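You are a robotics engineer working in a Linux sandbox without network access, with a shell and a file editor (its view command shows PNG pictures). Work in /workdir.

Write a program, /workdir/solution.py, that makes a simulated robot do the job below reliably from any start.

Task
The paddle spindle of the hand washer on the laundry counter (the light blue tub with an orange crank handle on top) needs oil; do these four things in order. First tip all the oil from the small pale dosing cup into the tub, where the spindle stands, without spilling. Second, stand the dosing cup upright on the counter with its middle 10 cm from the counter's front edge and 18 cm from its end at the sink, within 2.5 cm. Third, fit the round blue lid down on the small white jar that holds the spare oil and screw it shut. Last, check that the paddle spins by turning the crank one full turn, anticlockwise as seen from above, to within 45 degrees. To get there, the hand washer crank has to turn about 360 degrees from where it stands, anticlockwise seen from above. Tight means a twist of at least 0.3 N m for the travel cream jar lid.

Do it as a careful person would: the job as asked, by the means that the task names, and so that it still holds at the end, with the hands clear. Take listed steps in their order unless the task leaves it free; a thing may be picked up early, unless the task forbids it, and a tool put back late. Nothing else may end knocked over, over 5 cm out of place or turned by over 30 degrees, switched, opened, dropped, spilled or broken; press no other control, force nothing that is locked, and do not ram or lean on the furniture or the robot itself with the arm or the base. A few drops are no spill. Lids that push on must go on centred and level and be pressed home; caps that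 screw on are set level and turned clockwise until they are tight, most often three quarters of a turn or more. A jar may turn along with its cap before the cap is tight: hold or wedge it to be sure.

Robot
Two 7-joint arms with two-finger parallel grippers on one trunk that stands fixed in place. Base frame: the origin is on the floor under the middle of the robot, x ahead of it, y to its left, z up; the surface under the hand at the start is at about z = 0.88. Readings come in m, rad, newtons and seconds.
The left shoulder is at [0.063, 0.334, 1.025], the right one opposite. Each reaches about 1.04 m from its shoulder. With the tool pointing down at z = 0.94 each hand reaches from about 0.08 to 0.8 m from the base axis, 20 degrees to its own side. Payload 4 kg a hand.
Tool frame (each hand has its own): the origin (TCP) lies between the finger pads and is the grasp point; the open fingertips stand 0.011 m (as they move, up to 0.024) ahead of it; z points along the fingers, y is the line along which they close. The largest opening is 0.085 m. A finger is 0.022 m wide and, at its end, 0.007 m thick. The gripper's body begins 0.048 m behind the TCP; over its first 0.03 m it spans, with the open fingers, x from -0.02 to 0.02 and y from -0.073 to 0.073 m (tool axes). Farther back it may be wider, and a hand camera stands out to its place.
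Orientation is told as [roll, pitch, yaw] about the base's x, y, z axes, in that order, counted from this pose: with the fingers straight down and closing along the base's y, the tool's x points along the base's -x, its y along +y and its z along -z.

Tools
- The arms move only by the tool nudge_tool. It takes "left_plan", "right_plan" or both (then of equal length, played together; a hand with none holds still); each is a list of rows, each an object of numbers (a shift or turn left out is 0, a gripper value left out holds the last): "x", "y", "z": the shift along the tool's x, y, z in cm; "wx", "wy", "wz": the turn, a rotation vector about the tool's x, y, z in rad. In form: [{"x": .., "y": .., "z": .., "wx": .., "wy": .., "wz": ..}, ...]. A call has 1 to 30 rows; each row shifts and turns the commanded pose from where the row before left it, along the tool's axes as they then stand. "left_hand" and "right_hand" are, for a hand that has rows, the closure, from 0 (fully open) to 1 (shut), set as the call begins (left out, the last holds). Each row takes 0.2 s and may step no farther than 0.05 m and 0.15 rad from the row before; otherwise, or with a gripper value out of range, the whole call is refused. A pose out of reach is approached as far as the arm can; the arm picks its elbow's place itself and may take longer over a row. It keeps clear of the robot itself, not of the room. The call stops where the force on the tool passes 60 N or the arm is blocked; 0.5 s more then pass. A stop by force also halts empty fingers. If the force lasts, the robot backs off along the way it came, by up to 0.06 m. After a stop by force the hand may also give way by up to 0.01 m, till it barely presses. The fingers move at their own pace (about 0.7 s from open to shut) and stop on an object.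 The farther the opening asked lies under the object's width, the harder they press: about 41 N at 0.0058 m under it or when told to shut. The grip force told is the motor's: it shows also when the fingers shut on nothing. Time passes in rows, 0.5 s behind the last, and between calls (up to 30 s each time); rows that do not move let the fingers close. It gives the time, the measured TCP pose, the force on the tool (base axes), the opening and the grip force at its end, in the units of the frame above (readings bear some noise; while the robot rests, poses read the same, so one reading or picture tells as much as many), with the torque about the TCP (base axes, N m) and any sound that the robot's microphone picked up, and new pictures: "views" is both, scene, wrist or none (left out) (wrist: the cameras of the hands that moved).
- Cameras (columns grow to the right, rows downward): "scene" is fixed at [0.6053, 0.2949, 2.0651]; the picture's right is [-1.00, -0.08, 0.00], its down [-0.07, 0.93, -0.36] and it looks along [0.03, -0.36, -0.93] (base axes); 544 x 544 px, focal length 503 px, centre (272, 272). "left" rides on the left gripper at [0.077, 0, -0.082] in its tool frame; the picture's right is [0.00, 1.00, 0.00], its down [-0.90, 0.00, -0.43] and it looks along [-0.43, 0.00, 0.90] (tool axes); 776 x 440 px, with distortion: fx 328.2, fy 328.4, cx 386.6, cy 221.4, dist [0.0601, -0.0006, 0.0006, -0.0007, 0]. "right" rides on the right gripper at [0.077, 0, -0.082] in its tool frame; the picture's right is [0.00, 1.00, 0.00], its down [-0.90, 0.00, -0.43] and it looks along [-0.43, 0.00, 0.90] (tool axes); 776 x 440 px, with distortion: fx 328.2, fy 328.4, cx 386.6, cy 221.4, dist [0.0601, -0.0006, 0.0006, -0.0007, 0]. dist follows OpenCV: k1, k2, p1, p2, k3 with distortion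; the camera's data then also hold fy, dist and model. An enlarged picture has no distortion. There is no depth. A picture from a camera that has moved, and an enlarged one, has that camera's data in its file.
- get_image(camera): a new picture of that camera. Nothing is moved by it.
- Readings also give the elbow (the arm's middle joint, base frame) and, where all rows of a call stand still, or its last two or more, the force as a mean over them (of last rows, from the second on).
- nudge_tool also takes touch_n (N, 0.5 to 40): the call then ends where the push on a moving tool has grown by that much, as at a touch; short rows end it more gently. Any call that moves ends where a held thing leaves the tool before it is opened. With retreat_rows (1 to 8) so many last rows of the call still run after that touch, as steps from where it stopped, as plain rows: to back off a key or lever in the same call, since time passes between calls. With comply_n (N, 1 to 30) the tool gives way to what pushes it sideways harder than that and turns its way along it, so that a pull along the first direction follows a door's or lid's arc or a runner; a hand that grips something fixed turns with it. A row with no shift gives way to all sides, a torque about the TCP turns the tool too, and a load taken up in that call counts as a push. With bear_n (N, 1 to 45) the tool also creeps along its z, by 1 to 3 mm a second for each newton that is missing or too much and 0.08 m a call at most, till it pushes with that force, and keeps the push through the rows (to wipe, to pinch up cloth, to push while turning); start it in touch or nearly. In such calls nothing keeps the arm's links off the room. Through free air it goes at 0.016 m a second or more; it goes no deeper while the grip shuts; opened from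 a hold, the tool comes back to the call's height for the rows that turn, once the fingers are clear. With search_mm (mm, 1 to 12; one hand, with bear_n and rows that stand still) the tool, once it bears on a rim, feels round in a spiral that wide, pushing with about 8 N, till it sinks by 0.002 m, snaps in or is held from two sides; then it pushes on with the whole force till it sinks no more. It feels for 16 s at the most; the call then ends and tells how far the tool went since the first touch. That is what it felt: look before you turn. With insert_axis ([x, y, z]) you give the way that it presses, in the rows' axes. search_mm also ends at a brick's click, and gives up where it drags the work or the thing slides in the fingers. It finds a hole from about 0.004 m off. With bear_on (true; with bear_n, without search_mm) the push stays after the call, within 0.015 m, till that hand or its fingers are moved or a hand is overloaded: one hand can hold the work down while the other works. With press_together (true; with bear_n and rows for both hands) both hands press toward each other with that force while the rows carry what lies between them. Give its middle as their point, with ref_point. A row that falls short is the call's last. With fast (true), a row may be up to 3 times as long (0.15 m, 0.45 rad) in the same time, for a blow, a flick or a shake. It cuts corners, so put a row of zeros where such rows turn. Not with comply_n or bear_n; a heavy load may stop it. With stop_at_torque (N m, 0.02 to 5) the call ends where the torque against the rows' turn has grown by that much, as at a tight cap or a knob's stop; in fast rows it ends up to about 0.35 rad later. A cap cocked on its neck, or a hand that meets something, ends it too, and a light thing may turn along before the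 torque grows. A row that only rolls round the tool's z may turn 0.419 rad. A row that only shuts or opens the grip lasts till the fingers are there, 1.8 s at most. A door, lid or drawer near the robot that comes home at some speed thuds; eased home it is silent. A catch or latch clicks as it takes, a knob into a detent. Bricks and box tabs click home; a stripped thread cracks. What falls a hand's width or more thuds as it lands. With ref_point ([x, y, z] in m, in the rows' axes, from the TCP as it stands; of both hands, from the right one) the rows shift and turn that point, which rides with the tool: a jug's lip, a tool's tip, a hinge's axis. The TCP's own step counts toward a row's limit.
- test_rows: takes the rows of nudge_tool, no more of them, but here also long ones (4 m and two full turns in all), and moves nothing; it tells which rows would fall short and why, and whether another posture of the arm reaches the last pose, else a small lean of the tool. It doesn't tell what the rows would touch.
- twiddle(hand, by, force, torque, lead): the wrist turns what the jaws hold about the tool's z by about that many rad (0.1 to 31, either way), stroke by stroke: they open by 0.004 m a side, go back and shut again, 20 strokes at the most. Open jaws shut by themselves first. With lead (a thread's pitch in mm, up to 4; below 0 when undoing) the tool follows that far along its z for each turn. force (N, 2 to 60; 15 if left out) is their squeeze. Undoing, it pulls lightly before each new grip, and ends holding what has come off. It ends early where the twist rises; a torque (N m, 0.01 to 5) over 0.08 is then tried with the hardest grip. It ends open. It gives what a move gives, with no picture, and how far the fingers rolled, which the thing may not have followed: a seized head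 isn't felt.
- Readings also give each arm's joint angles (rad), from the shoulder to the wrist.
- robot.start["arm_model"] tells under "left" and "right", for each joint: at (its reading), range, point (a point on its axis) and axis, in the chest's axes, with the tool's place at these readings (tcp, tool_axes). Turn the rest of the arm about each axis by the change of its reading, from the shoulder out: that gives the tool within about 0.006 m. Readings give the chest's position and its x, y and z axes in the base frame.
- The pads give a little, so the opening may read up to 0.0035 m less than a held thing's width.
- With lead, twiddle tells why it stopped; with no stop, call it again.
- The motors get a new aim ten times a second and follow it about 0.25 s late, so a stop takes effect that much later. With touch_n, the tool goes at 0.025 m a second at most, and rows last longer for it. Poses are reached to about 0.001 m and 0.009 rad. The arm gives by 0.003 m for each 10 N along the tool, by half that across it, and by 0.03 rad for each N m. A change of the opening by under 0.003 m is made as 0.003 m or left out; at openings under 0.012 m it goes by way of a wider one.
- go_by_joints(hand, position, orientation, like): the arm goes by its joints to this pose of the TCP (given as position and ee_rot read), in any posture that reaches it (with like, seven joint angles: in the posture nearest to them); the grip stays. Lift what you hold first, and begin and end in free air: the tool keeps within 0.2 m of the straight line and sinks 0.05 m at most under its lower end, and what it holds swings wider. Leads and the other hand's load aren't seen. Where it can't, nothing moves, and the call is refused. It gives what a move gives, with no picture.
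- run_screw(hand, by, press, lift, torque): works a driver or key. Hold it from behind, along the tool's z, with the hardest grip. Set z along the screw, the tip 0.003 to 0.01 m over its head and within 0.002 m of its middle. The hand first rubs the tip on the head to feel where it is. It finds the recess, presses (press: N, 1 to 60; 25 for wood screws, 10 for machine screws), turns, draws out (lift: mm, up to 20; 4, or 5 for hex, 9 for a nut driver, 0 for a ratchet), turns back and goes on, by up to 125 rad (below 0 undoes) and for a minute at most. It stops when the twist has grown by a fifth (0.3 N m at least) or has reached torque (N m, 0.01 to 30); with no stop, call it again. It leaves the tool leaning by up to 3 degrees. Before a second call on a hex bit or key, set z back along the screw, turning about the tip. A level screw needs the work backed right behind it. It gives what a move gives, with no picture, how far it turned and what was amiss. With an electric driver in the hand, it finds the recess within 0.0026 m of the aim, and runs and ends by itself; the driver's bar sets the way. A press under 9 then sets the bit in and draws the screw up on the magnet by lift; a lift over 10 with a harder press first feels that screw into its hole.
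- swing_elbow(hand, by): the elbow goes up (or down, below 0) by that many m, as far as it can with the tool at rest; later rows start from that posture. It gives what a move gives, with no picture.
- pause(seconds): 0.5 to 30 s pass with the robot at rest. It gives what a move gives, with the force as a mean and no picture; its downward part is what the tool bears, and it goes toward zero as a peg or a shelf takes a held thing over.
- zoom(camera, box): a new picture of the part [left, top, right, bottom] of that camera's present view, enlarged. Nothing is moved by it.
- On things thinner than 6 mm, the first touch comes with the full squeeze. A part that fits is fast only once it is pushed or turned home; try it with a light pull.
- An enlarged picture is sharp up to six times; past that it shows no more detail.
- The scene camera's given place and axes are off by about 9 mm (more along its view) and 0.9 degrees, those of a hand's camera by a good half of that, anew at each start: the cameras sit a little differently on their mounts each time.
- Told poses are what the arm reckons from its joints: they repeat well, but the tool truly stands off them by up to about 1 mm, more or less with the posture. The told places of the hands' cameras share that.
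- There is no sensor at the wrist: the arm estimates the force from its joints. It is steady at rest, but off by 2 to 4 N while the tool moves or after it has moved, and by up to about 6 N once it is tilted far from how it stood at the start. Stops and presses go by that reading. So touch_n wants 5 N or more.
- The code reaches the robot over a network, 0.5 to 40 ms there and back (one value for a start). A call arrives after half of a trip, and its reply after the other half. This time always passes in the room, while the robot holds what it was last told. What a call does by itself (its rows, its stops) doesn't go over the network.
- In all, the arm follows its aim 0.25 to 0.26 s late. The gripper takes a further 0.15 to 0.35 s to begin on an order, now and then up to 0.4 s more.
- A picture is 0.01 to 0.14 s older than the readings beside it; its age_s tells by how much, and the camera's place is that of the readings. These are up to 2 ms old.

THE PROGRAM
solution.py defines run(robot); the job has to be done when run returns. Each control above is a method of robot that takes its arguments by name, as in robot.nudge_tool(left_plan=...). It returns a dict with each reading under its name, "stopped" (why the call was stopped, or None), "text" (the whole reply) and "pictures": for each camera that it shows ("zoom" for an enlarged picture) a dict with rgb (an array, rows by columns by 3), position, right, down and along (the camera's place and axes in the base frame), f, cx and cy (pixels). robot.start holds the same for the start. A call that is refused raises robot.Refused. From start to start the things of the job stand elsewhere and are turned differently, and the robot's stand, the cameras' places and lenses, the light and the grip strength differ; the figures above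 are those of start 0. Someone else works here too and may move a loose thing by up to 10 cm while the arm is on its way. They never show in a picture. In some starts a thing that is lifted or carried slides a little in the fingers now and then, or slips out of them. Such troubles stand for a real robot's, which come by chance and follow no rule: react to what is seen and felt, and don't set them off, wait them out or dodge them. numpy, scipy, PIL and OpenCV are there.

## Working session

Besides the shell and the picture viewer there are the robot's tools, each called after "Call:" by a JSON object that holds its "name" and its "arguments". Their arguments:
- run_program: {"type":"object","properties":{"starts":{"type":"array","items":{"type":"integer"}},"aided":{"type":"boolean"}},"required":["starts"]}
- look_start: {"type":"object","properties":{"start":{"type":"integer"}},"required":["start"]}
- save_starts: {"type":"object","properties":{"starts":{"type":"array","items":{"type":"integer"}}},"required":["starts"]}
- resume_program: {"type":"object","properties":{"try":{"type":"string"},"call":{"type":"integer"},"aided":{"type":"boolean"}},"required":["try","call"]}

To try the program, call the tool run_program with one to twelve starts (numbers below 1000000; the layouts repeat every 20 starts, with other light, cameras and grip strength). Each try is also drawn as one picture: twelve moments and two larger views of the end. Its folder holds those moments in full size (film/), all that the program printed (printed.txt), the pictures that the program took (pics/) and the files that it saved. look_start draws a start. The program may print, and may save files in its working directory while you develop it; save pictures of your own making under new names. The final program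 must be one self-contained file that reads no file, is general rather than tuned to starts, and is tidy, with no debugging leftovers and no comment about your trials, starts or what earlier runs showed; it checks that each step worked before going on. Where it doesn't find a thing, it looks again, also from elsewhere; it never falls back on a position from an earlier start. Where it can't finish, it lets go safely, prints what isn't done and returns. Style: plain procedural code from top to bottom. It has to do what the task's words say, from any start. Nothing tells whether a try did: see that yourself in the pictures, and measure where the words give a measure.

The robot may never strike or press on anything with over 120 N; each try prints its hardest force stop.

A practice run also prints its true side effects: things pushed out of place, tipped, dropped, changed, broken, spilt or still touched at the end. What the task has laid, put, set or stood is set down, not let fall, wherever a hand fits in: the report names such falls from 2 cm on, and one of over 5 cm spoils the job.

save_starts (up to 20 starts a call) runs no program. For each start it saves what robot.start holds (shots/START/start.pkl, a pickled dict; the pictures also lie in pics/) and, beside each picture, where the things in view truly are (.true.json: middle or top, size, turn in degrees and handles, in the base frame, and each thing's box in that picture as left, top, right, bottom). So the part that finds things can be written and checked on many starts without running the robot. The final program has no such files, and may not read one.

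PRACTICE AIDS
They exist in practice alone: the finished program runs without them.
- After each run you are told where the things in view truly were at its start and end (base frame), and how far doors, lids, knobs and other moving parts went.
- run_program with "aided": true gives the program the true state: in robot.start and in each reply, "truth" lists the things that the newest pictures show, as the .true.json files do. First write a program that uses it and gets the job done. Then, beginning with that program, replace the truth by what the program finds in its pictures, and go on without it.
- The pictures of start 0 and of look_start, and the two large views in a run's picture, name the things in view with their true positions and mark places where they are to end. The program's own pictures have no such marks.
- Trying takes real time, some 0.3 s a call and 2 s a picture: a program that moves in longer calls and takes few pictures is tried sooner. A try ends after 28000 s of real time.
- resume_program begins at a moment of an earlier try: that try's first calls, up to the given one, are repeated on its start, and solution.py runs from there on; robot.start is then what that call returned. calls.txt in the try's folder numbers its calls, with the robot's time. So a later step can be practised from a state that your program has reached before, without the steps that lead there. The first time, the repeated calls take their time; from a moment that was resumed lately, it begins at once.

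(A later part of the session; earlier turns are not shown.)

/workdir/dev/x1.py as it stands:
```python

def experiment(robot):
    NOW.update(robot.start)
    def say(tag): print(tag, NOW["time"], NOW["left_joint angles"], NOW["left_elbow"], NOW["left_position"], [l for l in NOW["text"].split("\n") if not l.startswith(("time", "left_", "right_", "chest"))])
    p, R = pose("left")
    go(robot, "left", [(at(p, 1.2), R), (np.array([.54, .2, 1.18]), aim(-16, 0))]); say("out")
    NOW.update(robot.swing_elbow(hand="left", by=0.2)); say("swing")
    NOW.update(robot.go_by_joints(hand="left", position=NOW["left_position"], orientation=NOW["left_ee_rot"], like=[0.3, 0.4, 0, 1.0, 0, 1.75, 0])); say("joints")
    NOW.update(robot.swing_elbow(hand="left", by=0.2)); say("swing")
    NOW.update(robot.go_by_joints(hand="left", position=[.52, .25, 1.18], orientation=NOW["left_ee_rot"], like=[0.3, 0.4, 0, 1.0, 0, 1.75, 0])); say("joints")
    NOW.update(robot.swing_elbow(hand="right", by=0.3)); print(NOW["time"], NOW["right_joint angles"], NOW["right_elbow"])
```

```bash
cd /workdir/dev; wc -l main.py wrap.py sim.py x1.py; cat main.py | sed -n 1,420p
```

```text
  761 main.py
   58 wrap.py
   37 sim.py
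   11 x1.py
  867 total
"""Oils the hand washer, stands the dosing cup, screws the jar shut and turns the crank once.

The left hand carries the cup and the lid; the right hand holds the jar and turns the crank.
Everything is found with the hand cameras. Lengths are in m, angles in degrees.
"""
import itertools

import cv2
import numpy as np
from scipy.ndimage import gaussian_filter1d
from scipy.optimize import least_squares
from scipy.signal import fftconvolve, find_peaks
from scipy.spatial.transform import Rotation

UP = np.array([0.0, 0.0, 1.0])
COUNTER = 0.88
SHOULDER = {"left": np.array([0.063, 0.334, 1.025]), "right": np.array([0.063, -0.334, 1.025])}
CRANK_RADIUS = 0.063
SEATED_LID = 0.931

# Round things: height of the top, outer and inner radius there, least score that counts as found.
RIMS = {"cup": (0.935, 0.028, 0.0252, 0.42), "jar": (0.927, 0.026, 0.0218, 0.42),
        "lid": (0.892, 0.0283, None, 0.6), "tub": (1.04, 0.1295, 0.1262, 0.27)}
# How the left hand takes them: height of the TCP, leans in order of liking, roll, opening before.
GRASPS = {"cup": (0.910, (55, 45, 38), 0, 0.085), "lid": (0.902, (0,), -126, 0.075)}
# The hand and the wrist as balls (x, y, z, radius) in the tool frame.
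HAND = np.array(
    [[0, side * y, z, r] for side in (-1, 1)
     for y, z, r in ((0.036, 0.006, 0.014), (0.042, -0.018, 0.017), (0.052, -0.042, 0.021), (0.048, -0.07, 0.024))]
    + [[0, 0, -0.075, 0.027], [-0.038, 0, -0.095, 0.027], [0.081, 0, -0.094, 0.023]]
    + [[0.055, 0.025, -0.15, 0.025], [0.055, -0.025, -0.15, 0.025], [0, 0, -0.29, 0.06]]
    + [[0, 0, -z, 0.04] for z in (0.125, 0.155, 0.185, 0.215, 0.245)])
# Places to look from, for the left and the right hand: x, y, z, heading, lean, roll.
SURVEY = [((0.40, 0.20, 1.22, 0, 0, 90), (0.36, -0.20, 1.25, 0, 0, -90)),
          ((0.52, 0.18, 1.15, -20, 0, 0), (0.45, -0.18, 1.25, 20, 0, 0)),
          ((0.40, 0.24, 1.12, -10, 25, 0), (0.40, -0.12, 1.25, 35, 25, 0)),
          ((0.46, 0.10, 1.22, -30, 50, 0), (0.46, -0.27, 1.28, 10, 40, 0)),
          ((0.38, 0.34, 1.20, 0, 20, 0), (0.30, -0.30, 1.20, 0, 20, 0))]
SECOND_SURVEY = [((0.50, 0.36, 1.25, 0, 30, 0), (0.40, 0.02, 1.25, 40, 10, 0)),
                 ((0.40, 0.05, 1.25, -35, 20, 0), (0.50, -0.32, 1.33, 0, 35, 0)),
                 ((0.32, 0.20, 1.22, -20, 15, 0), (0.36, -0.42, 1.22, 0, 10, 0))]
LOOKOUTS = [(0.38, -0.14), (0.52, -0.04), (0.36, 0.10), (0.52, 0.22), (0.36, 0.34)]
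RIGHT_REST = (0.36, -0.50, 1.25, 45, 60, 0)

NOW = {}    # the newest readings
MOUNT = {}  # each camera's offset from its TCP and its turn, in the camera's told axes
PLACE = {}  # where the things were last seen
HELD = {}   # what the left hand carries, and the lean of its grip


class Stuck(Exception):
    """A step can't be finished."""


class Slipped(Stuck):
    """The carried thing has left the fingers."""


# ---------------------------------------------------------------- geometry

def pose(hand):
    turn = Rotation.from_euler("xyz", NOW[hand + "_ee_rot"]).as_matrix()
    return np.array(NOW[hand + "_position"]), turn @ np.diag([-1.0, 1.0, -1.0])


def aim(heading, lean=0.0, roll=0.0):
    """Tool axes with the fingers leaning from straight down toward a heading, the camera on top."""
    return Rotation.from_euler("ZYZ", [heading, 180 - lean, 180 + roll], degrees=True).as_matrix()


def station(x, y, z, heading, lean, roll):
    return np.array([x, y, z]), aim(heading, lean, roll)


def way(heading):
    angle = np.radians(heading)
    return np.stack([np.cos(angle), np.sin(angle), 0 * angle], axis=-1)


def bearing(a, b):
    return np.degrees(np.arctan2(b[1] - a[1], b[0] - a[0]))


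def at(p, z):
    return np.array([p[0], p[1], z])


def apart(a, b):
    return np.hypot(a[0] - b[0], a[1] - b[1])


def swung(p, R, centre, angle):
    """The pose turned anticlockwise about the upright axis through a centre."""
    turn = Rotation.from_euler("z", angle, degrees=True).as_matrix()
    return centre + turn @ (p - centre), turn @ R


def subdivide(poses, step=0.04, turn=0.13):
    fine = [poses[0]]
    for (p0, R0), (p1, R1) in zip(poses, poses[1:]):
        w = Rotation.from_matrix(R0.T @ R1).as_rotvec()
        n = int(max(np.linalg.norm(p1 - p0) / step, np.linalg.norm(w) / turn)) + 1
        fine += [(p0 + (p1 - p0) * i / n, R0 @ Rotation.from_rotvec(w * i / n).as_matrix()) for i in range(1, n + 1)]
    return fine


# ---------------------------------------------------------------- planning

def washer_top():
    """Bridge, crank and handle as upright cylinders (x, y, radius, top)."""
    tub, bridge, crank = PLACE["tub"][:2], way(PLACE["bridge"])[:2], way(PLACE["crank"])[:2]
    return np.array([[*(tub + s * bridge), 0.02, 1.082] for s in np.arange(0, 0.13, 0.015)]
                    + [[*(tub + s * crank), 0.017, 1.098] for s in np.arange(0, 0.07, 0.015)]
                    + [[*(tub + CRANK_RADIUS * crank), 0.013, 1.15]])


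def obstacles(*without):
    """The washer, the small things, the robot's trunk and the window sill as upright cylinders."""
    sill = PLACE["corner"] + 10.55 * way(PLACE["inward"])
    posts = [[*PLACE[kind][:2], RIMS[kind][1], PLACE[kind][2]] for kind in RIMS if kind not in (*without, *HELD)]
    return np.vstack([washer_top(), posts, [-0.06, 0, 0.08, 2.0], [*sill[:2], 10, 1.21]])


def clearance(balls, p, R, posts):
    centres = p + balls[:, :3] @ R.T
    beside = np.linalg.norm(centres[:, None, :2] - posts[:, :2], axis=2) - posts[:, 2]
    above = centres[:, None, 2] - posts[:, 3]
    return (np.hypot(beside.clip(0), above.clip(0)) - balls[:, 3:]).min()


def stretch(hand, p, R):
    """Distance from the shoulder to the wrist's middle."""
    return np.linalg.norm(p - 0.3095 * R[:, 2] - SHOULDER[hand])


def free_grip(hand, tcp, leans, roll, posts):
    """Heading and lean of a grip that the arm reaches and that is clear of the obstacles."""
    outward = bearing(SHOULDER[hand], tcp)
    choices = []
    for off, lean in itertools.product(range(-100, 101, 5), leans):
        R = aim(outward + off, lean, roll)
        short = max(0, 0.265 - stretch(hand, tcp, R), stretch(hand, tcp + 0.06 * UP, R) - 0.72)
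        tight = max(0, 0.035 - clearance(HAND, tcp, R, posts))
        if abs(roll - off) < 160:
            choices.append((abs(off) + 2 * abs(lean - leans[0]) + 20000 * short + 4000 * tight, outward + off, lean))
    return min(choices)[1:]


def tipping_path(spot, heading, side, posts):
    """Poses that tip the held cup to one side with its lip over a spot, as low as the washer allows."""
    lean = HELD["cup"]
    axis = aim(0, lean).T @ UP
    rim = (RIMS["cup"][0] - GRASPS["cup"][0]) * axis
    balls = np.vstack([HAND, [*(rim - 0.012 * axis), 0.03], [*(rim - 0.04 * axis), 0.027]])
    poses, heights = [], []
    for share in np.linspace(0, 1, 11):
        R = aim(heading, lean + share * (121 - 1.6 * lean), side * share * 137)
        mouth = R @ axis
        lip = mouth * mouth[2] - UP + max(0, 0.5 - 2 * share) * side * way(heading - 90)
        p = spot - R @ rim - RIMS["cup"][2] * lip / np.linalg.norm(lip)
        poses.append((p, R))
        clear = (z for z in np.arange(1.09, 1.3, 0.01) if clearance(balls, p + z * UP, R, posts) > 0.018)
        heights.append(next(clear, 1.3))
    return [(p + max(heights[max(0, i - 1):i + 2]) * UP, R) for i, (p, R) in enumerate(poses)]


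def plan_pour():
    """The lowest tipping path whose stream misses the bridge, the crank and the tub's wall."""
    tub, top, posts = at(PLACE["tub"], 0), washer_top(), obstacles()
    best, least = None, np.inf
    for angle, off, side in itertools.product(range(0, 360, 15), (-10, 0, 10, 20), (-1, 1)):
        spot = tub + 0.06 * way(angle)
        heading = bearing(SHOULDER["left"], spot) + off
        gap = min(min(0.11 - apart(p, tub), (apart(p, top.T) - top[:, 2]).min())
                  for p in (spot, spot + 0.02 * side * way(heading - 90)))
        if gap < 0.025:
            continue
        path = tipping_path(spot, heading, side, posts)
        beyond = max(0, max(stretch("left", p, R) for p, R in path) - 0.70)
        cost = np.mean([p[2] for p, _ in path[4:9]]) - 2 * min(gap, 0.04) + 0.0003 * abs(off) + 10 * beyond
        if cost < least:
            best, least = path, cost
    return best


# ---------------------------------------------------------------- moving

def send(robot, **arguments):
    """One call of the arms; tells why it was stopped, if it was."""
    NOW.update(robot.nudge_tool(**arguments))
    if HELD and (NOW["left_width"] < 0.035 or "left the tool" in str(NOW["stopped"])):
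        kind, _ = HELD.popitem()
        PLACE[kind] = at(NOW["left_position"], RIMS[kind][0])
        raise Slipped(f"the {kind} slipped out of the fingers")
    return NOW["stopped"]


def move(robot, paths, step=0.04, turn=0.13, **options):
    """Takes each hand through its poses; tells why it was stopped, if it was."""
    plans = {}
    for hand, poses in paths.items():
        fine = subdivide([pose(hand), *poses], step, turn)
        rows = [(*(100 * R0.T @ (p1 - p0)), *Rotation.from_matrix(R0.T @ R1).as_rotvec())
                for (p0, R0), (p1, R1) in zip(fine, fine[1:])]
        plans[hand + "_plan"] = [dict(zip(("x", "y", "z", "wx", "wy", "wz"), map(float, row))) for row in rows]
    length = max(map(len, plans.values()))
    for first in range(0, length, 30):
        part = {name: (rows + [{}] * (length - len(rows)))[first:first + 30] for name, rows in plans.items()}
        if send(robot, **part, **options):
            break
    return NOW["stopped"]


def go(robot, hand, poses, step=0.04, turn=0.13):
    """A move through free air that has to arrive."""
    for _ in range(3):
        if move(robot, {hand: poses}, step, turn):
            raise Stuck(f"the {hand} arm was stopped: {NOW['stopped']}")
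        poses = poses[-1:]
        p, R = pose(hand)
        if np.linalg.norm(p - poses[0][0]) < 0.004 and Rotation.from_matrix(R.T @ poses[0][1]).magnitude() < 0.05:
            return
    raise Stuck(f"the {hand} arm doesn't reach {np.round(poses[0][0], 2)}")


def travel(robot, hand, p, R, lowest=1.04, step=0.04):
    """Rises as far as the obstacles ask, crosses over and comes down to a pose."""
    p0, R0 = pose(hand)
    posts = obstacles()
    for z in max(p0[2], p[2], lowest) + np.arange(0, 0.3, 0.02):
        crossing = [(at(p0, z), R0), (at(p, z), R)]
        if all(clearance(HAND, *each, posts) > 0.015 for each in subdivide(crossing)):
            break
    go(robot, hand, crossing + [(p, R)], step)


def rise(robot, hand, by):
    p, R = pose(hand)
    go(robot, hand, [(p + by * UP, R)], step=0.02)


def grip(robot, hand, width):
    """Sets the opening and tells what it then reads."""
    send(robot, **{hand + "_plan": [{}], hand + "_hand": 1 - width / 0.085})
    return NOW[hand + "_width"]


def release(robot, width):
    HELD.clear()
    grip(robot, "left", width)


# ---------------------------------------------------------------- seeing

def view_of(hand):
    picture = NOW["pictures"][hand]
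    axes = np.column_stack([picture["right"], picture["down"], picture["along"]])
    return dict(picture, hand=hand, tcp=pose(hand)[0], axes=axes, rgb=picture["rgb"].astype(np.float32))


def look(robot, *hands):
    send(robot, **{hand + "_plan": [{}] for hand in hands}, views="wrist")
    return [view_of(hand) for hand in hands]


def camera(view, mounts=MOUNT):
    mount = mounts[view["hand"]]
    return view["tcp"] + view["axes"] @ mount[:3], view["axes"] @ Rotation.from_rotvec(mount[3:]).as_matrix()


def sample(view, points):
    """The colours that a view shows at a table of points, and which of them it sees beside its fingers."""
    origin, axes = camera(view)
    x, y, z = np.moveaxis(((points - origin) @ axes).astype(np.float32), -1, 0)
    ray = (x + 1j * y) / z.clip(1e-3)
    r2 = (ray.real ** 2 + ray.imag ** 2).clip(0, 4)
    k1, k2, p1, p2 = map(float, view["dist"][:4])
    ray = ray * (1 + k1 * r2 + k2 * r2 ** 2 + ray * (p2 - 1j * p1)) + 2 * r2 * (p2 + 1j * p1)
    u = (view["cx"] - 0.5 + view["f"] * ray.real).clip(-9, 9999).astype(np.float32)
    v = (view["cy"] - 0.5 + view["fy"] * ray.imag).clip(-9, 9999).astype(np.float32)
    height, width = view["rgb"].shape[:2]
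    aside = abs(u - view["cx"])
    fingers = (aside > 105) & (v > view["cy"] + 35 + 0.45 * (aside - 140).clip(0))
    seen = (r2 < 4) & (u > 1) & (u < width - 2) & (v > 1) & (v < height - 10) & ~fingers
    return cv2.remap(view["rgb"], u, v, cv2.INTER_LINEAR, borderMode=cv2.BORDER_REPLICATE), seen


def grid(low, high, z, step):
    x, y = np.meshgrid(np.arange(low[0], high[0], step), np.arange(low[1], high[1], step), indexing="ij")
    return np.dstack([x, y, np.full_like(x, z)])


def tie_points(views, height, step=0.002, half=8, reach=9):
    """Spots on the counter that two views both show: the views' numbers and where each puts the spot."""
    points = grid((0.2, -0.45), (0.8, 0.7), height, step)
    plans, usable, ties = [], [], []
    for view in views:
        rgb, seen = sample(view, points)
        plans.append(cv2.GaussianBlur(rgb.mean(2), (0, 0), 0.8))
        usable.append(cv2.erode(seen.astype(np.uint8), np.ones((19, 19))))
    wide = half + reach
    for i, j in itertools.combinations(range(len(views)), 2):
        shared = np.pad((usable[i] & usable[j])[wide:-wide, wide:-wide], wide)
        corners = cv2.goodFeaturesToTrack(plans[i], 80, 0.02, 7, mask=shared, blockSize=7)
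        for c, r in [] if corners is None else corners[:, 0].astype(int):
            match = cv2.matchTemplate(plans[j][r - wide:r + wide + 1, c - wide:c + wide + 1],
                                      plans[i][r - half:r + half + 1, c - half:c + half + 1], cv2.TM_CCOEFF_NORMED)
            a, b = np.unravel_index(match.argmax(), match.shape)
            if match[a, b] < 0.93 or min(a, b) == 0 or max(a, b) == 2 * reach:
                continue
            m = match[a - 1:a + 2, b - 1:b + 2]
            skew = (m[0, 2] + m[2, 0] - m[0, 0] - m[2, 2]) / 4
            bend = np.array([[2 * m[1, 1] - m[0, 1] - m[2, 1], skew], [skew, 2 * m[1, 1] - m[1, 0] - m[1, 2]]])
            if np.linalg.eigvalsh(bend)[0] > 0.01:
                shift = np.linalg.solve(2 * bend, [m[2, 1] - m[0, 1], m[1, 2] - m[1, 0]]) + [a - reach, b - reach]
                ties.append((i, j, points[r, c], points[r, c] + at(shift * step, 0)))
    return ties


def calibrate(views):
    """Corrects the cameras' mounts so that the views agree on the flat things on the counter."""
    height = COUNTER + 0.003
    ties = tie_points(views, height)
    if len(ties) < 60:
        return False
    first, second, spot_first, spot_second = map(np.array, zip(*ties))
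    origins, axes = map(np.array, zip(*map(camera, views)))
    rays = [(n, np.einsum("nji,nj->ni", axes[n], spot - origins[n]))
            for n, spot in ((first, spot_first), (second, spot_second))]
    told = np.r_[MOUNT["left"], MOUNT["right"]]

    def misfit(x):
        origins, axes = map(np.array, zip(*(camera(view, {"left": x[:6], "right": x[6:]}) for view in views)))
        slants, spots = [], []
        for n, ray in rays:
            dx, dy, dz = np.einsum("nij,nj->in", axes[n], ray)
            slants.append((dx + 1j * dy) / -dz)
            spots.append(origins[n, 0] + 1j * origins[n, 1] + slants[-1] * (origins[n, 2] - height))
        parallax = slants[0] - slants[1]
        gap = (spots[0] - spots[1]) * abs(parallax) / parallax
        return np.r_[gap.imag / 0.0003, gap.real / np.hypot(0.0003, 0.001 * abs(parallax)),
                     (x - told) / np.tile(np.repeat([0.006, 0.012], 3), 2)]

    x = told
    for loss in ("soft_l1", "cauchy"):
        x = least_squares(misfit, x, loss=loss, x_scale=0.003).x
    MOUNT.update(left=x[:6], right=x[6:])
    return True


def shade(kind, rgb):
    """A value that is high on a thing's top: blueness for the lid, brightness for the pale rims."""
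    return (rgb[..., 2] - rgb[..., 0]) / 128 if kind == "lid" else np.log(rgb.mean(-1) + 20)


def find_ring(views, kind, near=None, reach=0.12, top=None):
    """The place where the views show a thing's round top best, or None."""
    height, outer, inner, enough = RIMS[kind]
    step = 0.003 if kind == "tub" else 0.002 if near is None else 0.001
    low, high = ((0.12, -0.56), (0.98, 0.66)) if near is None else (near - reach - outer, near + reach + outer)
    points = grid(low, high, top or height, step)
    span = np.arange(-int(outer / step) - 3, int(outer / step) + 4) * step
    offset = span[:, None] + 1j * span + 1e-9
    ring = np.exp(-((abs(offset) - outer) / step - 0.3) ** 2)
    if inner:
        ring -= np.exp(-((abs(offset) - inner) / step + 0.3) ** 2)
    ring /= abs(ring).sum()
    outward = np.conj(offset) / abs(offset)
    edges, lines, cover = 0, 0, 0.0
    for view in views:
        rgb, seen = sample(view, points)
        dx, dy = np.gradient(cv2.GaussianBlur(shade(kind, rgb), (0, 0), 0.7))
        edge = seen * (dx + 1j * dy) / np.sqrt(dx ** 2 + dy ** 2 + 0.03 ** 2)
        edges, lines, cover = edges + edge, lines + edge ** 2, cover + seen
    score = fftconvolve(edges, outward * ring, "same").real + fftconvolve(lines, outward ** 2 * abs(ring), "same").real
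    score /= 2 * fftconvolve(cover, abs(ring), "same") + 0.1 + 0.1 * len(views)
    other = PLACE.get({"cup": "jar", "jar": "cup"}.get(kind))
    if other is not None:
        score[np.linalg.norm(points[..., :2] - other[:2], axis=2) < 0.035] = 0
    best = np.unravel_index(score.argmax(), score.shape)
    return points[best] if score[best] > enough else None


def fit_ring(view, kind, centre):
    """Centre, radius and fit (0 to 1) of the outline of a thing's top, from a near guess."""
    centre, radius = centre.copy(), RIMS[kind][1]
    spokes = way(np.arange(0, 360, 4))
    model = spokes + UP
    for reach in (0.004, 0.0025, 0.0015):
        along = np.arange(-reach - 0.001, reach + 0.0011, 0.0002)
        rgb, seen = sample(view, centre + (radius + along)[:, None] * spokes[:, None])
        fall = -gaussian_filter1d(shade(kind, rgb), 1.5, order=1)[:, 5:-5]
        edge, clear = along[5:-5][fall.argmax(1)], seen.all(1) * (50 * fall.max(1)).clip(0, 1)
        change = np.zeros(3)
        for scale in (0.003, 0.002, 0.001, 0.0007, 0.0005, 0.0005):
            weight = clear / (1 + ((edge - model @ change) / scale) ** 2) ** 2
            change = np.linalg.solve(model.T * weight @ model + 0.01 * np.eye(3), model.T @ (weight * edge))
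        centre[:2] += change[:2]
        radius += change[2]
    return centre, radius, weight.mean()


def measure(view, kind, near, reach=0.12, top=None):
    """The exact place of a thing's top in a close view, or None."""
    rough = find_ring([view], kind, near, reach, top)
    if rough is None:
        return None
    centre, radius, fit = fit_ring(view, kind, rough)
    return centre if fit > 0.2 and abs(radius - RIMS[kind][1]) < 0.002 else None


def find_washer(views):
    """Notes the tub's middle and the directions of its crank and its bridge; tells whether it could."""
    tub = find_ring(views, "tub")
    if tub is None:
        return False
    ahead, aside = way(np.arange(360))[:, None], way(np.arange(360) + 90)[:, None]
    rod = np.array([0.008 * way(a) + z * UP for a in range(0, 360, 45) for z in np.linspace(1.105, 1.145, 5)])
    bar = at(tub, 1.08) + np.linspace(0.08, 0.115, 8)[:, None] * ahead
    orange, white, cover = np.zeros((3, 360))
```

```bash
cd /workdir/dev; sed -n 420,900p main.py
```

```text
    orange, white, cover = np.zeros((3, 360))
    for view in views:
        rgb, seen = sample(view, at(tub, 0) + CRANK_RADIUS * ahead + rod)
        orange += (seen & (rgb[..., 0] > 1.2 * rgb[..., 1]) & (rgb[..., 0] > 1.6 * rgb[..., 2])).mean(1)
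        cover += seen.mean(1)
        strips = [sample(view, bar + s * aside) for s in (-0.027, -0.009, 0.009, 0.027)]
        red = np.array([np.log(rgb[..., 0] + 20) for rgb, _ in strips])
        white += ((red[1:3].min(0) - red[::3].max(0)) * np.all([seen for _, seen in strips], 0)).mean(1)
    orange, white = gaussian_filter1d([orange / (cover + 0.2), white], 4, mode="wrap")
    if orange.max() < 0.45 or white.max() < 0.15:
        return False
    PLACE.update(tub=tub, crank=float(orange.argmax()), bridge=float(white.argmax()))
    return True


def first_line(points, lines, normal, within):
    """Distance along a normal, and strength, of the farthest long straight edge across it."""
    distance = points[within] @ way(normal)
    bins = np.round((distance - distance.min()) / 0.002).astype(int)
    count = np.bincount(bins)
    across = (lines[within] * np.exp(-2j * np.radians(normal))).real.clip(0)
    strength = np.bincount(bins, across) / count.clip(count.max() / 2)
    peaks, _ = find_peaks(strength, height=0.6 * strength.max(), prominence=0.15)
    return (distance.min() + 0.002 * peaks[-1], strength[peaks[-1]]) if len(peaks) else (0, 0)


def find_counter(views):
    """Notes the counter's front corner at the sink and the way inward; tells whether it could."""
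    points = grid((0.12, -0.58), (0.68, 0.3), COUNTER, 0.002)
    layers = []
    for view in views:
        rgb, seen = sample(view, points)
        dx, dy = np.gradient(np.log(cv2.GaussianBlur(rgb, (0, 0), 0.8) + 15), axis=(0, 1))
        layers.append(np.where(seen, ((dx + 1j * dy) ** 2).sum(2) / (dx ** 2 + dy ** 2 + 0.02 ** 2).sum(2), np.nan))
    layers = np.array(layers)
    shown = (~np.isnan(layers)).sum(0) > 1
    lines = np.zeros(shown.shape, complex)
    lines[shown] = np.nanmedian(layers.real[:, shown], 0) + 1j * np.nanmedian(layers.imag[:, shown], 0)
    in_front = shown & (points[..., 0] < 0.5) & (points[..., 1] > -0.25)
    fronts = {normal: first_line(points, lines, normal, in_front) for normal in np.arange(-8, 8.1, 0.5)}
    inward = max(fronts, key=lambda normal: fronts[normal][1])
    front, front_strength = fronts[inward]
    depth = points @ way(inward) - front
    end, end_strength = first_line(points, lines, inward + 90, shown & (depth > 0) & (depth < 0.3) & (points[..., 1] < -0.15))
    if min(front_strength, end_strength) < 0.4:
        return False
    PLACE.update(corner=front * way(inward) + end * way(inward + 90), inward=inward)
    return True


def oil_in_cup(view):
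    """Whether the floor of the held cup looks olive rather than grey."""
    floor = at(view["tcp"], view["tcp"][2] - 0.02) + np.linspace(0.002, 0.012, 6)[:, None, None] * way(np.arange(0, 360, 20))
    rgb, _ = sample(view, floor)
    return (rgb[..., 1] > 1.4 * rgb[..., 2]).mean() > 0.3


def search(robot, kind):
    """Looks over the counter for a thing that isn't where it was, from the nearest lookout on."""
    views = []
    for spot in sorted(LOOKOUTS, key=lambda spot: apart(spot, PLACE[kind])):
        travel(robot, "left", at(spot, 1.18), aim(bearing(SHOULDER["left"], spot), 0 if HELD else 15))
        views += look(robot, "left")
        found = find_ring(views, kind)
        if found is not None and len(views) > 1:
            PLACE[kind] = found
            return
    raise Stuck(f"the {kind} isn't to be seen")


def still_there(robot, view, kind, within=0.015):
    """Notes where a thing stands now, searching if need be; tells whether that is near its old place."""
    found = measure(view, kind, PLACE[kind])
    if found is None:
        search(robot, kind)
        return False
    moved = apart(found, PLACE[kind])
    PLACE[kind] = found
    return moved < within


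def look_at_washer(robot):
    views = []
    for back, turn in ((0.07, 10), (0.14, -10), (0.16, 40)):
        travel(robot, "right", at(PLACE["tub"], 1.3) - back * way(turn), aim(turn, 35))
        views += look(robot, "right")
        if find_washer(views):
            return
    raise Stuck("the washer isn't to be seen")


# ---------------------------------------------------------------- the steps

def survey(robot):
    """Looks at the counter from several sides, calibrates the cameras and finds all the things."""
    views = [view_of("left"), view_of("right")]
    for view in views:
        MOUNT[view["hand"]] = np.r_[(view["position"] - view["tcp"]) @ view["axes"], 0, 0, 0]
    for stations in (SURVEY, SECOND_SURVEY):
        for left, right in stations:
            if move(robot, {"left": [station(*left)], "right": [station(*right)]}):
                raise Stuck(f"the arms were stopped: {NOW['stopped']}")
            views += look(robot, "left", "right")
        calibrated = calibrate(views)
        for kind in ("cup", "jar", "lid"):
            PLACE[kind] = find_ring(views, kind)
        missing = [kind for kind in ("cup", "jar", "lid") if PLACE[kind] is None]
        missing += [name for name, find in (("washer", find_washer), ("counter's edges", find_counter)) if not find(views)]
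        if calibrated and not missing:
            break
    if missing:
        raise Stuck("not found: " + ", ".join(missing))
    go(robot, "right", [station(*RIGHT_REST)])


def pick_up(robot, kind):
    """Finds the cup or the lid again from close by and lifts it a little with the left hand."""
    height, leans, roll, opening = GRASPS[kind]
    for _ in range(8):
        grip(robot, "left", 0.085)
        heading, lean = free_grip("left", at(PLACE[kind], height), leans, roll, obstacles(kind))
        R = aim(heading, lean, roll)
        travel(robot, "left", at(PLACE[kind], height + 0.09) - 0.04 * at(R[:, 0], 0), R)
        if not still_there(robot, *look(robot, "left"), kind):
            continue
        grasp = at(PLACE[kind], height)
        go(robot, "left", [(at(grasp, RIMS[kind][0] + 0.03), R)])
        grip(robot, "left", opening)
        if not move(robot, {"left": [(grasp, R)]}, step=0.005, touch_n=10):
            found = measure(*look(robot, "left"), kind, PLACE[kind], reach=0.01)
            if found is not None and apart(found, grasp) < 0.006 and abs(grip(robot, "left", 0) - 0.055) < 0.008:
                HELD[kind] = lean
                go(robot, "left", [(grasp + 0.02 * UP, R)], step=0.007)
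                return
        grip(robot, "left", 0.085)
        rise(robot, "left", 0.07)
    raise Stuck(f"the {kind} couldn't be gripped")


def set_down(robot, place):
    """Lowers what the left hand holds until it stands at a place, lets go and rises."""
    (kind, lean), = HELD.items()
    height, _, roll, _ = GRASPS[kind]
    heading, _ = free_grip("left", at(place, height), (lean,), roll, obstacles())
    R = aim(heading, lean, roll)
    travel(robot, "left", at(place, height + 0.02), R, lowest=height + 0.07)
    if not move(robot, {"left": [(at(place, height - 0.016), R)]}, step=0.002, touch_n=5):
        raise Stuck(f"the {kind} didn't meet the counter")
    release(robot, 0.085)
    PLACE[kind] = at(place, RIMS[kind][0])
    go(robot, "left", [(at(place, height + 0.07), R), (at(place, height + 0.09) - 0.04 * at(R[:, 0], 0), R)], step=0.02)


def pour_oil(robot):
    for _ in range(5):
        try:
            if not HELD:
                pick_up(robot, "cup")
            path = plan_pour()
            above = (at(path[0][0], max(1.2, path[0][0][2])), path[0][1])
            travel(robot, "left", *above, step=0.025)
            tub = find_ring(look(robot, "left", "right"), "tub", PLACE["tub"])
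            if tub is None or apart(tub, PLACE["tub"]) > 0.012:
                travel(robot, "left", *station(0.42, 0.15, 1.2, -20, HELD["cup"], 0), step=0.025)
                look_at_washer(robot)
                go(robot, "right", [station(*RIGHT_REST)])
                continue
            go(robot, "left", path[:1], step=0.02)
            go(robot, "left", path[1:], step=0.01, turn=0.05)
            NOW.update(robot.pause(seconds=4))
            go(robot, "left", path[::-1] + [above])
            if not oil_in_cup(*look(robot, "left")):
                return
        except Slipped:
            raise
    raise Stuck("oil is left in the cup")


def stand_cup(robot):
    goal = PLACE["corner"] + 0.10 * way(PLACE["inward"]) + 0.18 * way(PLACE["inward"] + 90)
    for _ in range(4):
        try:
            if not HELD:
                pick_up(robot, "cup")
            set_down(robot, goal)
        except Slipped as slip:
            print(f"Once more: {slip}.")
            continue
        still_there(robot, *look(robot, "left"), "cup")
        if apart(PLACE["cup"], goal) < 0.015:
            return
    raise Stuck("the cup doesn't stand at its place")


def held_lid(view):
    """From the TCP to the middle of the held lid's top; its size in the picture gives its depth."""
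    centre, radius, fit = fit_ring(view, "lid", view["tcp"] - (GRASPS["lid"][0] - RIMS["lid"][0]) * UP)
    origin, _ = camera(view)
    return origin + (centre - origin) * RIMS["lid"][1] / radius - view["tcp"] if fit > 0.35 else None


def start_lid(robot):
    """Sets the held lid on the jar and runs it down the thread; tells whether it then sits there."""
    for _ in range(5):
        R = aim(bearing(SHOULDER["left"], PLACE["jar"]), 0, GRASPS["lid"][2])
        travel(robot, "left", at(PLACE["jar"], 0.98) - 0.06 * R[:, 0], R, lowest=0.97, step=0.03)
        view, = look(robot, "left")
        if still_there(robot, view, "jar"):
            break
    else:
        raise Stuck("the jar keeps moving")
    lid = held_lid(view)
    if lid is None:
        set_down(robot, PLACE["lid"])
        return False
    seat = at(PLACE["jar"], SEATED_LID) - lid
    go(robot, "left", [(at(seat, 0.98), R), (seat + 0.014 * UP, R)], step=0.02)
    if not move(robot, {"left": [(seat - 0.006 * UP, R)]}, step=0.001, touch_n=6):
        return False
    send(robot, left_plan=[{}] * 4, bear_n=20)
    for _ in range(3):
        if send(robot, left_plan=[{"wz": 0.1}] * 13, bear_n=20, stop_at_torque=0.6, ref_point=(R.T @ lid).tolist()):
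            break
    release(robot, 0.08)
    rise(robot, "left", 0.06)
    R = aim(bearing(SHOULDER["left"], PLACE["jar"]), 0, 40)
    go(robot, "left", [(at(PLACE["jar"], 1.02) - 0.04 * R[:, 0], R)])
    found = measure(*look(robot, "left"), "lid", PLACE["jar"], reach=0.02, top=SEATED_LID + 0.001)
    if found is None:
        return False
    PLACE.update(lid=found, jar=at(found, RIMS["jar"][0]))
    return True


def tighten_lid(robot):
    """The right hand holds the jar while the left, leaning out of its way, turns the lid tight."""
    jar = at(PLACE["jar"], 0)
    heading, lean = free_grip("right", jar + 0.902 * UP, (62,), 0, obstacles("jar", "lid"))
    hold, hold_axes = jar + 0.902 * UP - 0.008 * way(heading), aim(heading, lean)
    R = aim(heading + 210, 30, 180)
    grasp = jar + 0.9255 * UP - 0.018 * R[:, 2]
    waiting = grasp + 0.08 * way(heading) + 0.1 * UP
    go(robot, "left", [(waiting, R)])
    go(robot, "right", [station(0.38, -0.2, 1.22, 45, 40, 0)])
    travel(robot, "right", hold + 0.02 * UP - 0.05 * way(heading), hold_axes)
    go(robot, "right", [(hold, hold_axes)], step=0.015)
    if abs(grip(robot, "right", 0) - 0.054) > 0.006:
        raise Stuck("the right hand didn't get hold of the jar")
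    go(robot, "left", [(grasp - 0.04 * R[:, 2], R), (grasp, R)], step=0.015)
    tight = False
    for _ in range(10):
        if abs(grip(robot, "left", 0) - 0.058) > 0.004:
            break
        stroke = [swung(grasp, R, jar, -angle) for angle in range(2, 61, 2)]
        tight = "torque" in str(move(robot, {"left": stroke}, stop_at_torque=0.8))
        grip(robot, "left", 0.075)
        if NOW["stopped"] or tight:
            break
        go(robot, "left", stroke[-3::-3] + [(grasp, R)])
    grip(robot, "left", 0.08)
    p, R = pose("left")
    go(robot, "left", [(p - 0.05 * R[:, 2], R), (waiting + 0.1 * UP, R)])
    grip(robot, "right", 0.085)
    go(robot, "right", [(hold + z * UP - 0.05 * way(heading), hold_axes) for z in (0.03, 0.1)])
    if not tight:
        raise Stuck("the lid didn't come tight")
    if measure(*look(robot, "right"), "lid", jar, reach=0.02, top=SEATED_LID) is None:
        raise Stuck("the lid isn't seen on the jar")


def close_jar(robot):
    for _ in range(5):
        try:
            if not HELD:
                pick_up(robot, "lid")
            if start_lid(robot):
                return tighten_lid(robot)
        except Slipped as slip:
            print(f"Once more: {slip}.")
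    raise Stuck("the lid doesn't sit on the jar")


def turn_crank(robot):
    """The handle is fixed to the crank, so the hand turns with it, a quarter of a turn at a time."""
    grip(robot, "right", 0.06)
    rise(robot, "right", 0.22)
    look_at_washer(robot)
    start, turned = PLACE["crank"] - PLACE["bridge"], 0
    for _ in range(5):
        tub, angle = at(PLACE["tub"], 0), PLACE["crank"]
        while turned < 358:
            heading = (angle + 50) % 90 - 50
            by = min(45 - heading, 360 - turned)
            grasp, R = tub + CRANK_RADIUS * way(angle) + 1.13 * UP, aim(heading, 45)
            if pose("right")[0][2] > 1.16:
                go(robot, "right", [(grasp + 0.07 * UP, R)])
                if move(robot, {"right": [(grasp, R)]}, step=0.005, touch_n=8):
                    break
            else:
                go(robot, "right", [(grasp, R)])
            if abs(grip(robot, "right", 0) - 0.0235) > 0.005:
                break
            go(robot, "right", [swung(grasp, R, tub, part) for part in np.linspace(0, by, int(by / 4) + 2)[1:]])
            grip(robot, "right", 0.06)
            angle, turned = angle + by, turned + by
        grip(robot, "right", 0.06)
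        rise(robot, "right", 0.08)
        look_at_washer(robot)
        turned += (PLACE["crank"] - PLACE["bridge"] - start - turned + 180) % 360 - 180
        if turned > 340:
            return
    raise Stuck(f"the crank turned by {turned:.0f} degrees only")


def let_go(robot):
    """Puts back what is carried, opens both hands and lifts them clear."""
    try:
        if HELD:
            set_down(robot, PLACE[next(iter(HELD))])
    except (Stuck, robot.Refused) as trouble:
        print(f"Not put back: {trouble}.")
    HELD.clear()
    for hand in ("left", "right"):
        grip(robot, hand, 0.085)
        p, R = pose(hand)
        move(robot, {hand: [(at(p, max(p[2], 1.22)), R)]}, step=0.02)


def run(robot):
    for notes in (NOW, MOUNT, PLACE, HELD):
        notes.clear()
    NOW.update(robot.start)
    steps = [("pour the oil into the tub", pour_oil), ("stand the cup at its place", stand_cup),
             ("screw the lid on the jar", close_jar), ("turn the crank once", turn_crank)]
    try:
        survey(robot)
        while steps:
            steps[0][1](robot)
            print(f"Done: {steps.pop(0)[0]}.")
    except (Stuck, robot.Refused) as trouble:
        print(f"Stopped: {trouble}. Not done: {'; '.join(name for name, _ in steps)}.")
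        let_go(robot)
```

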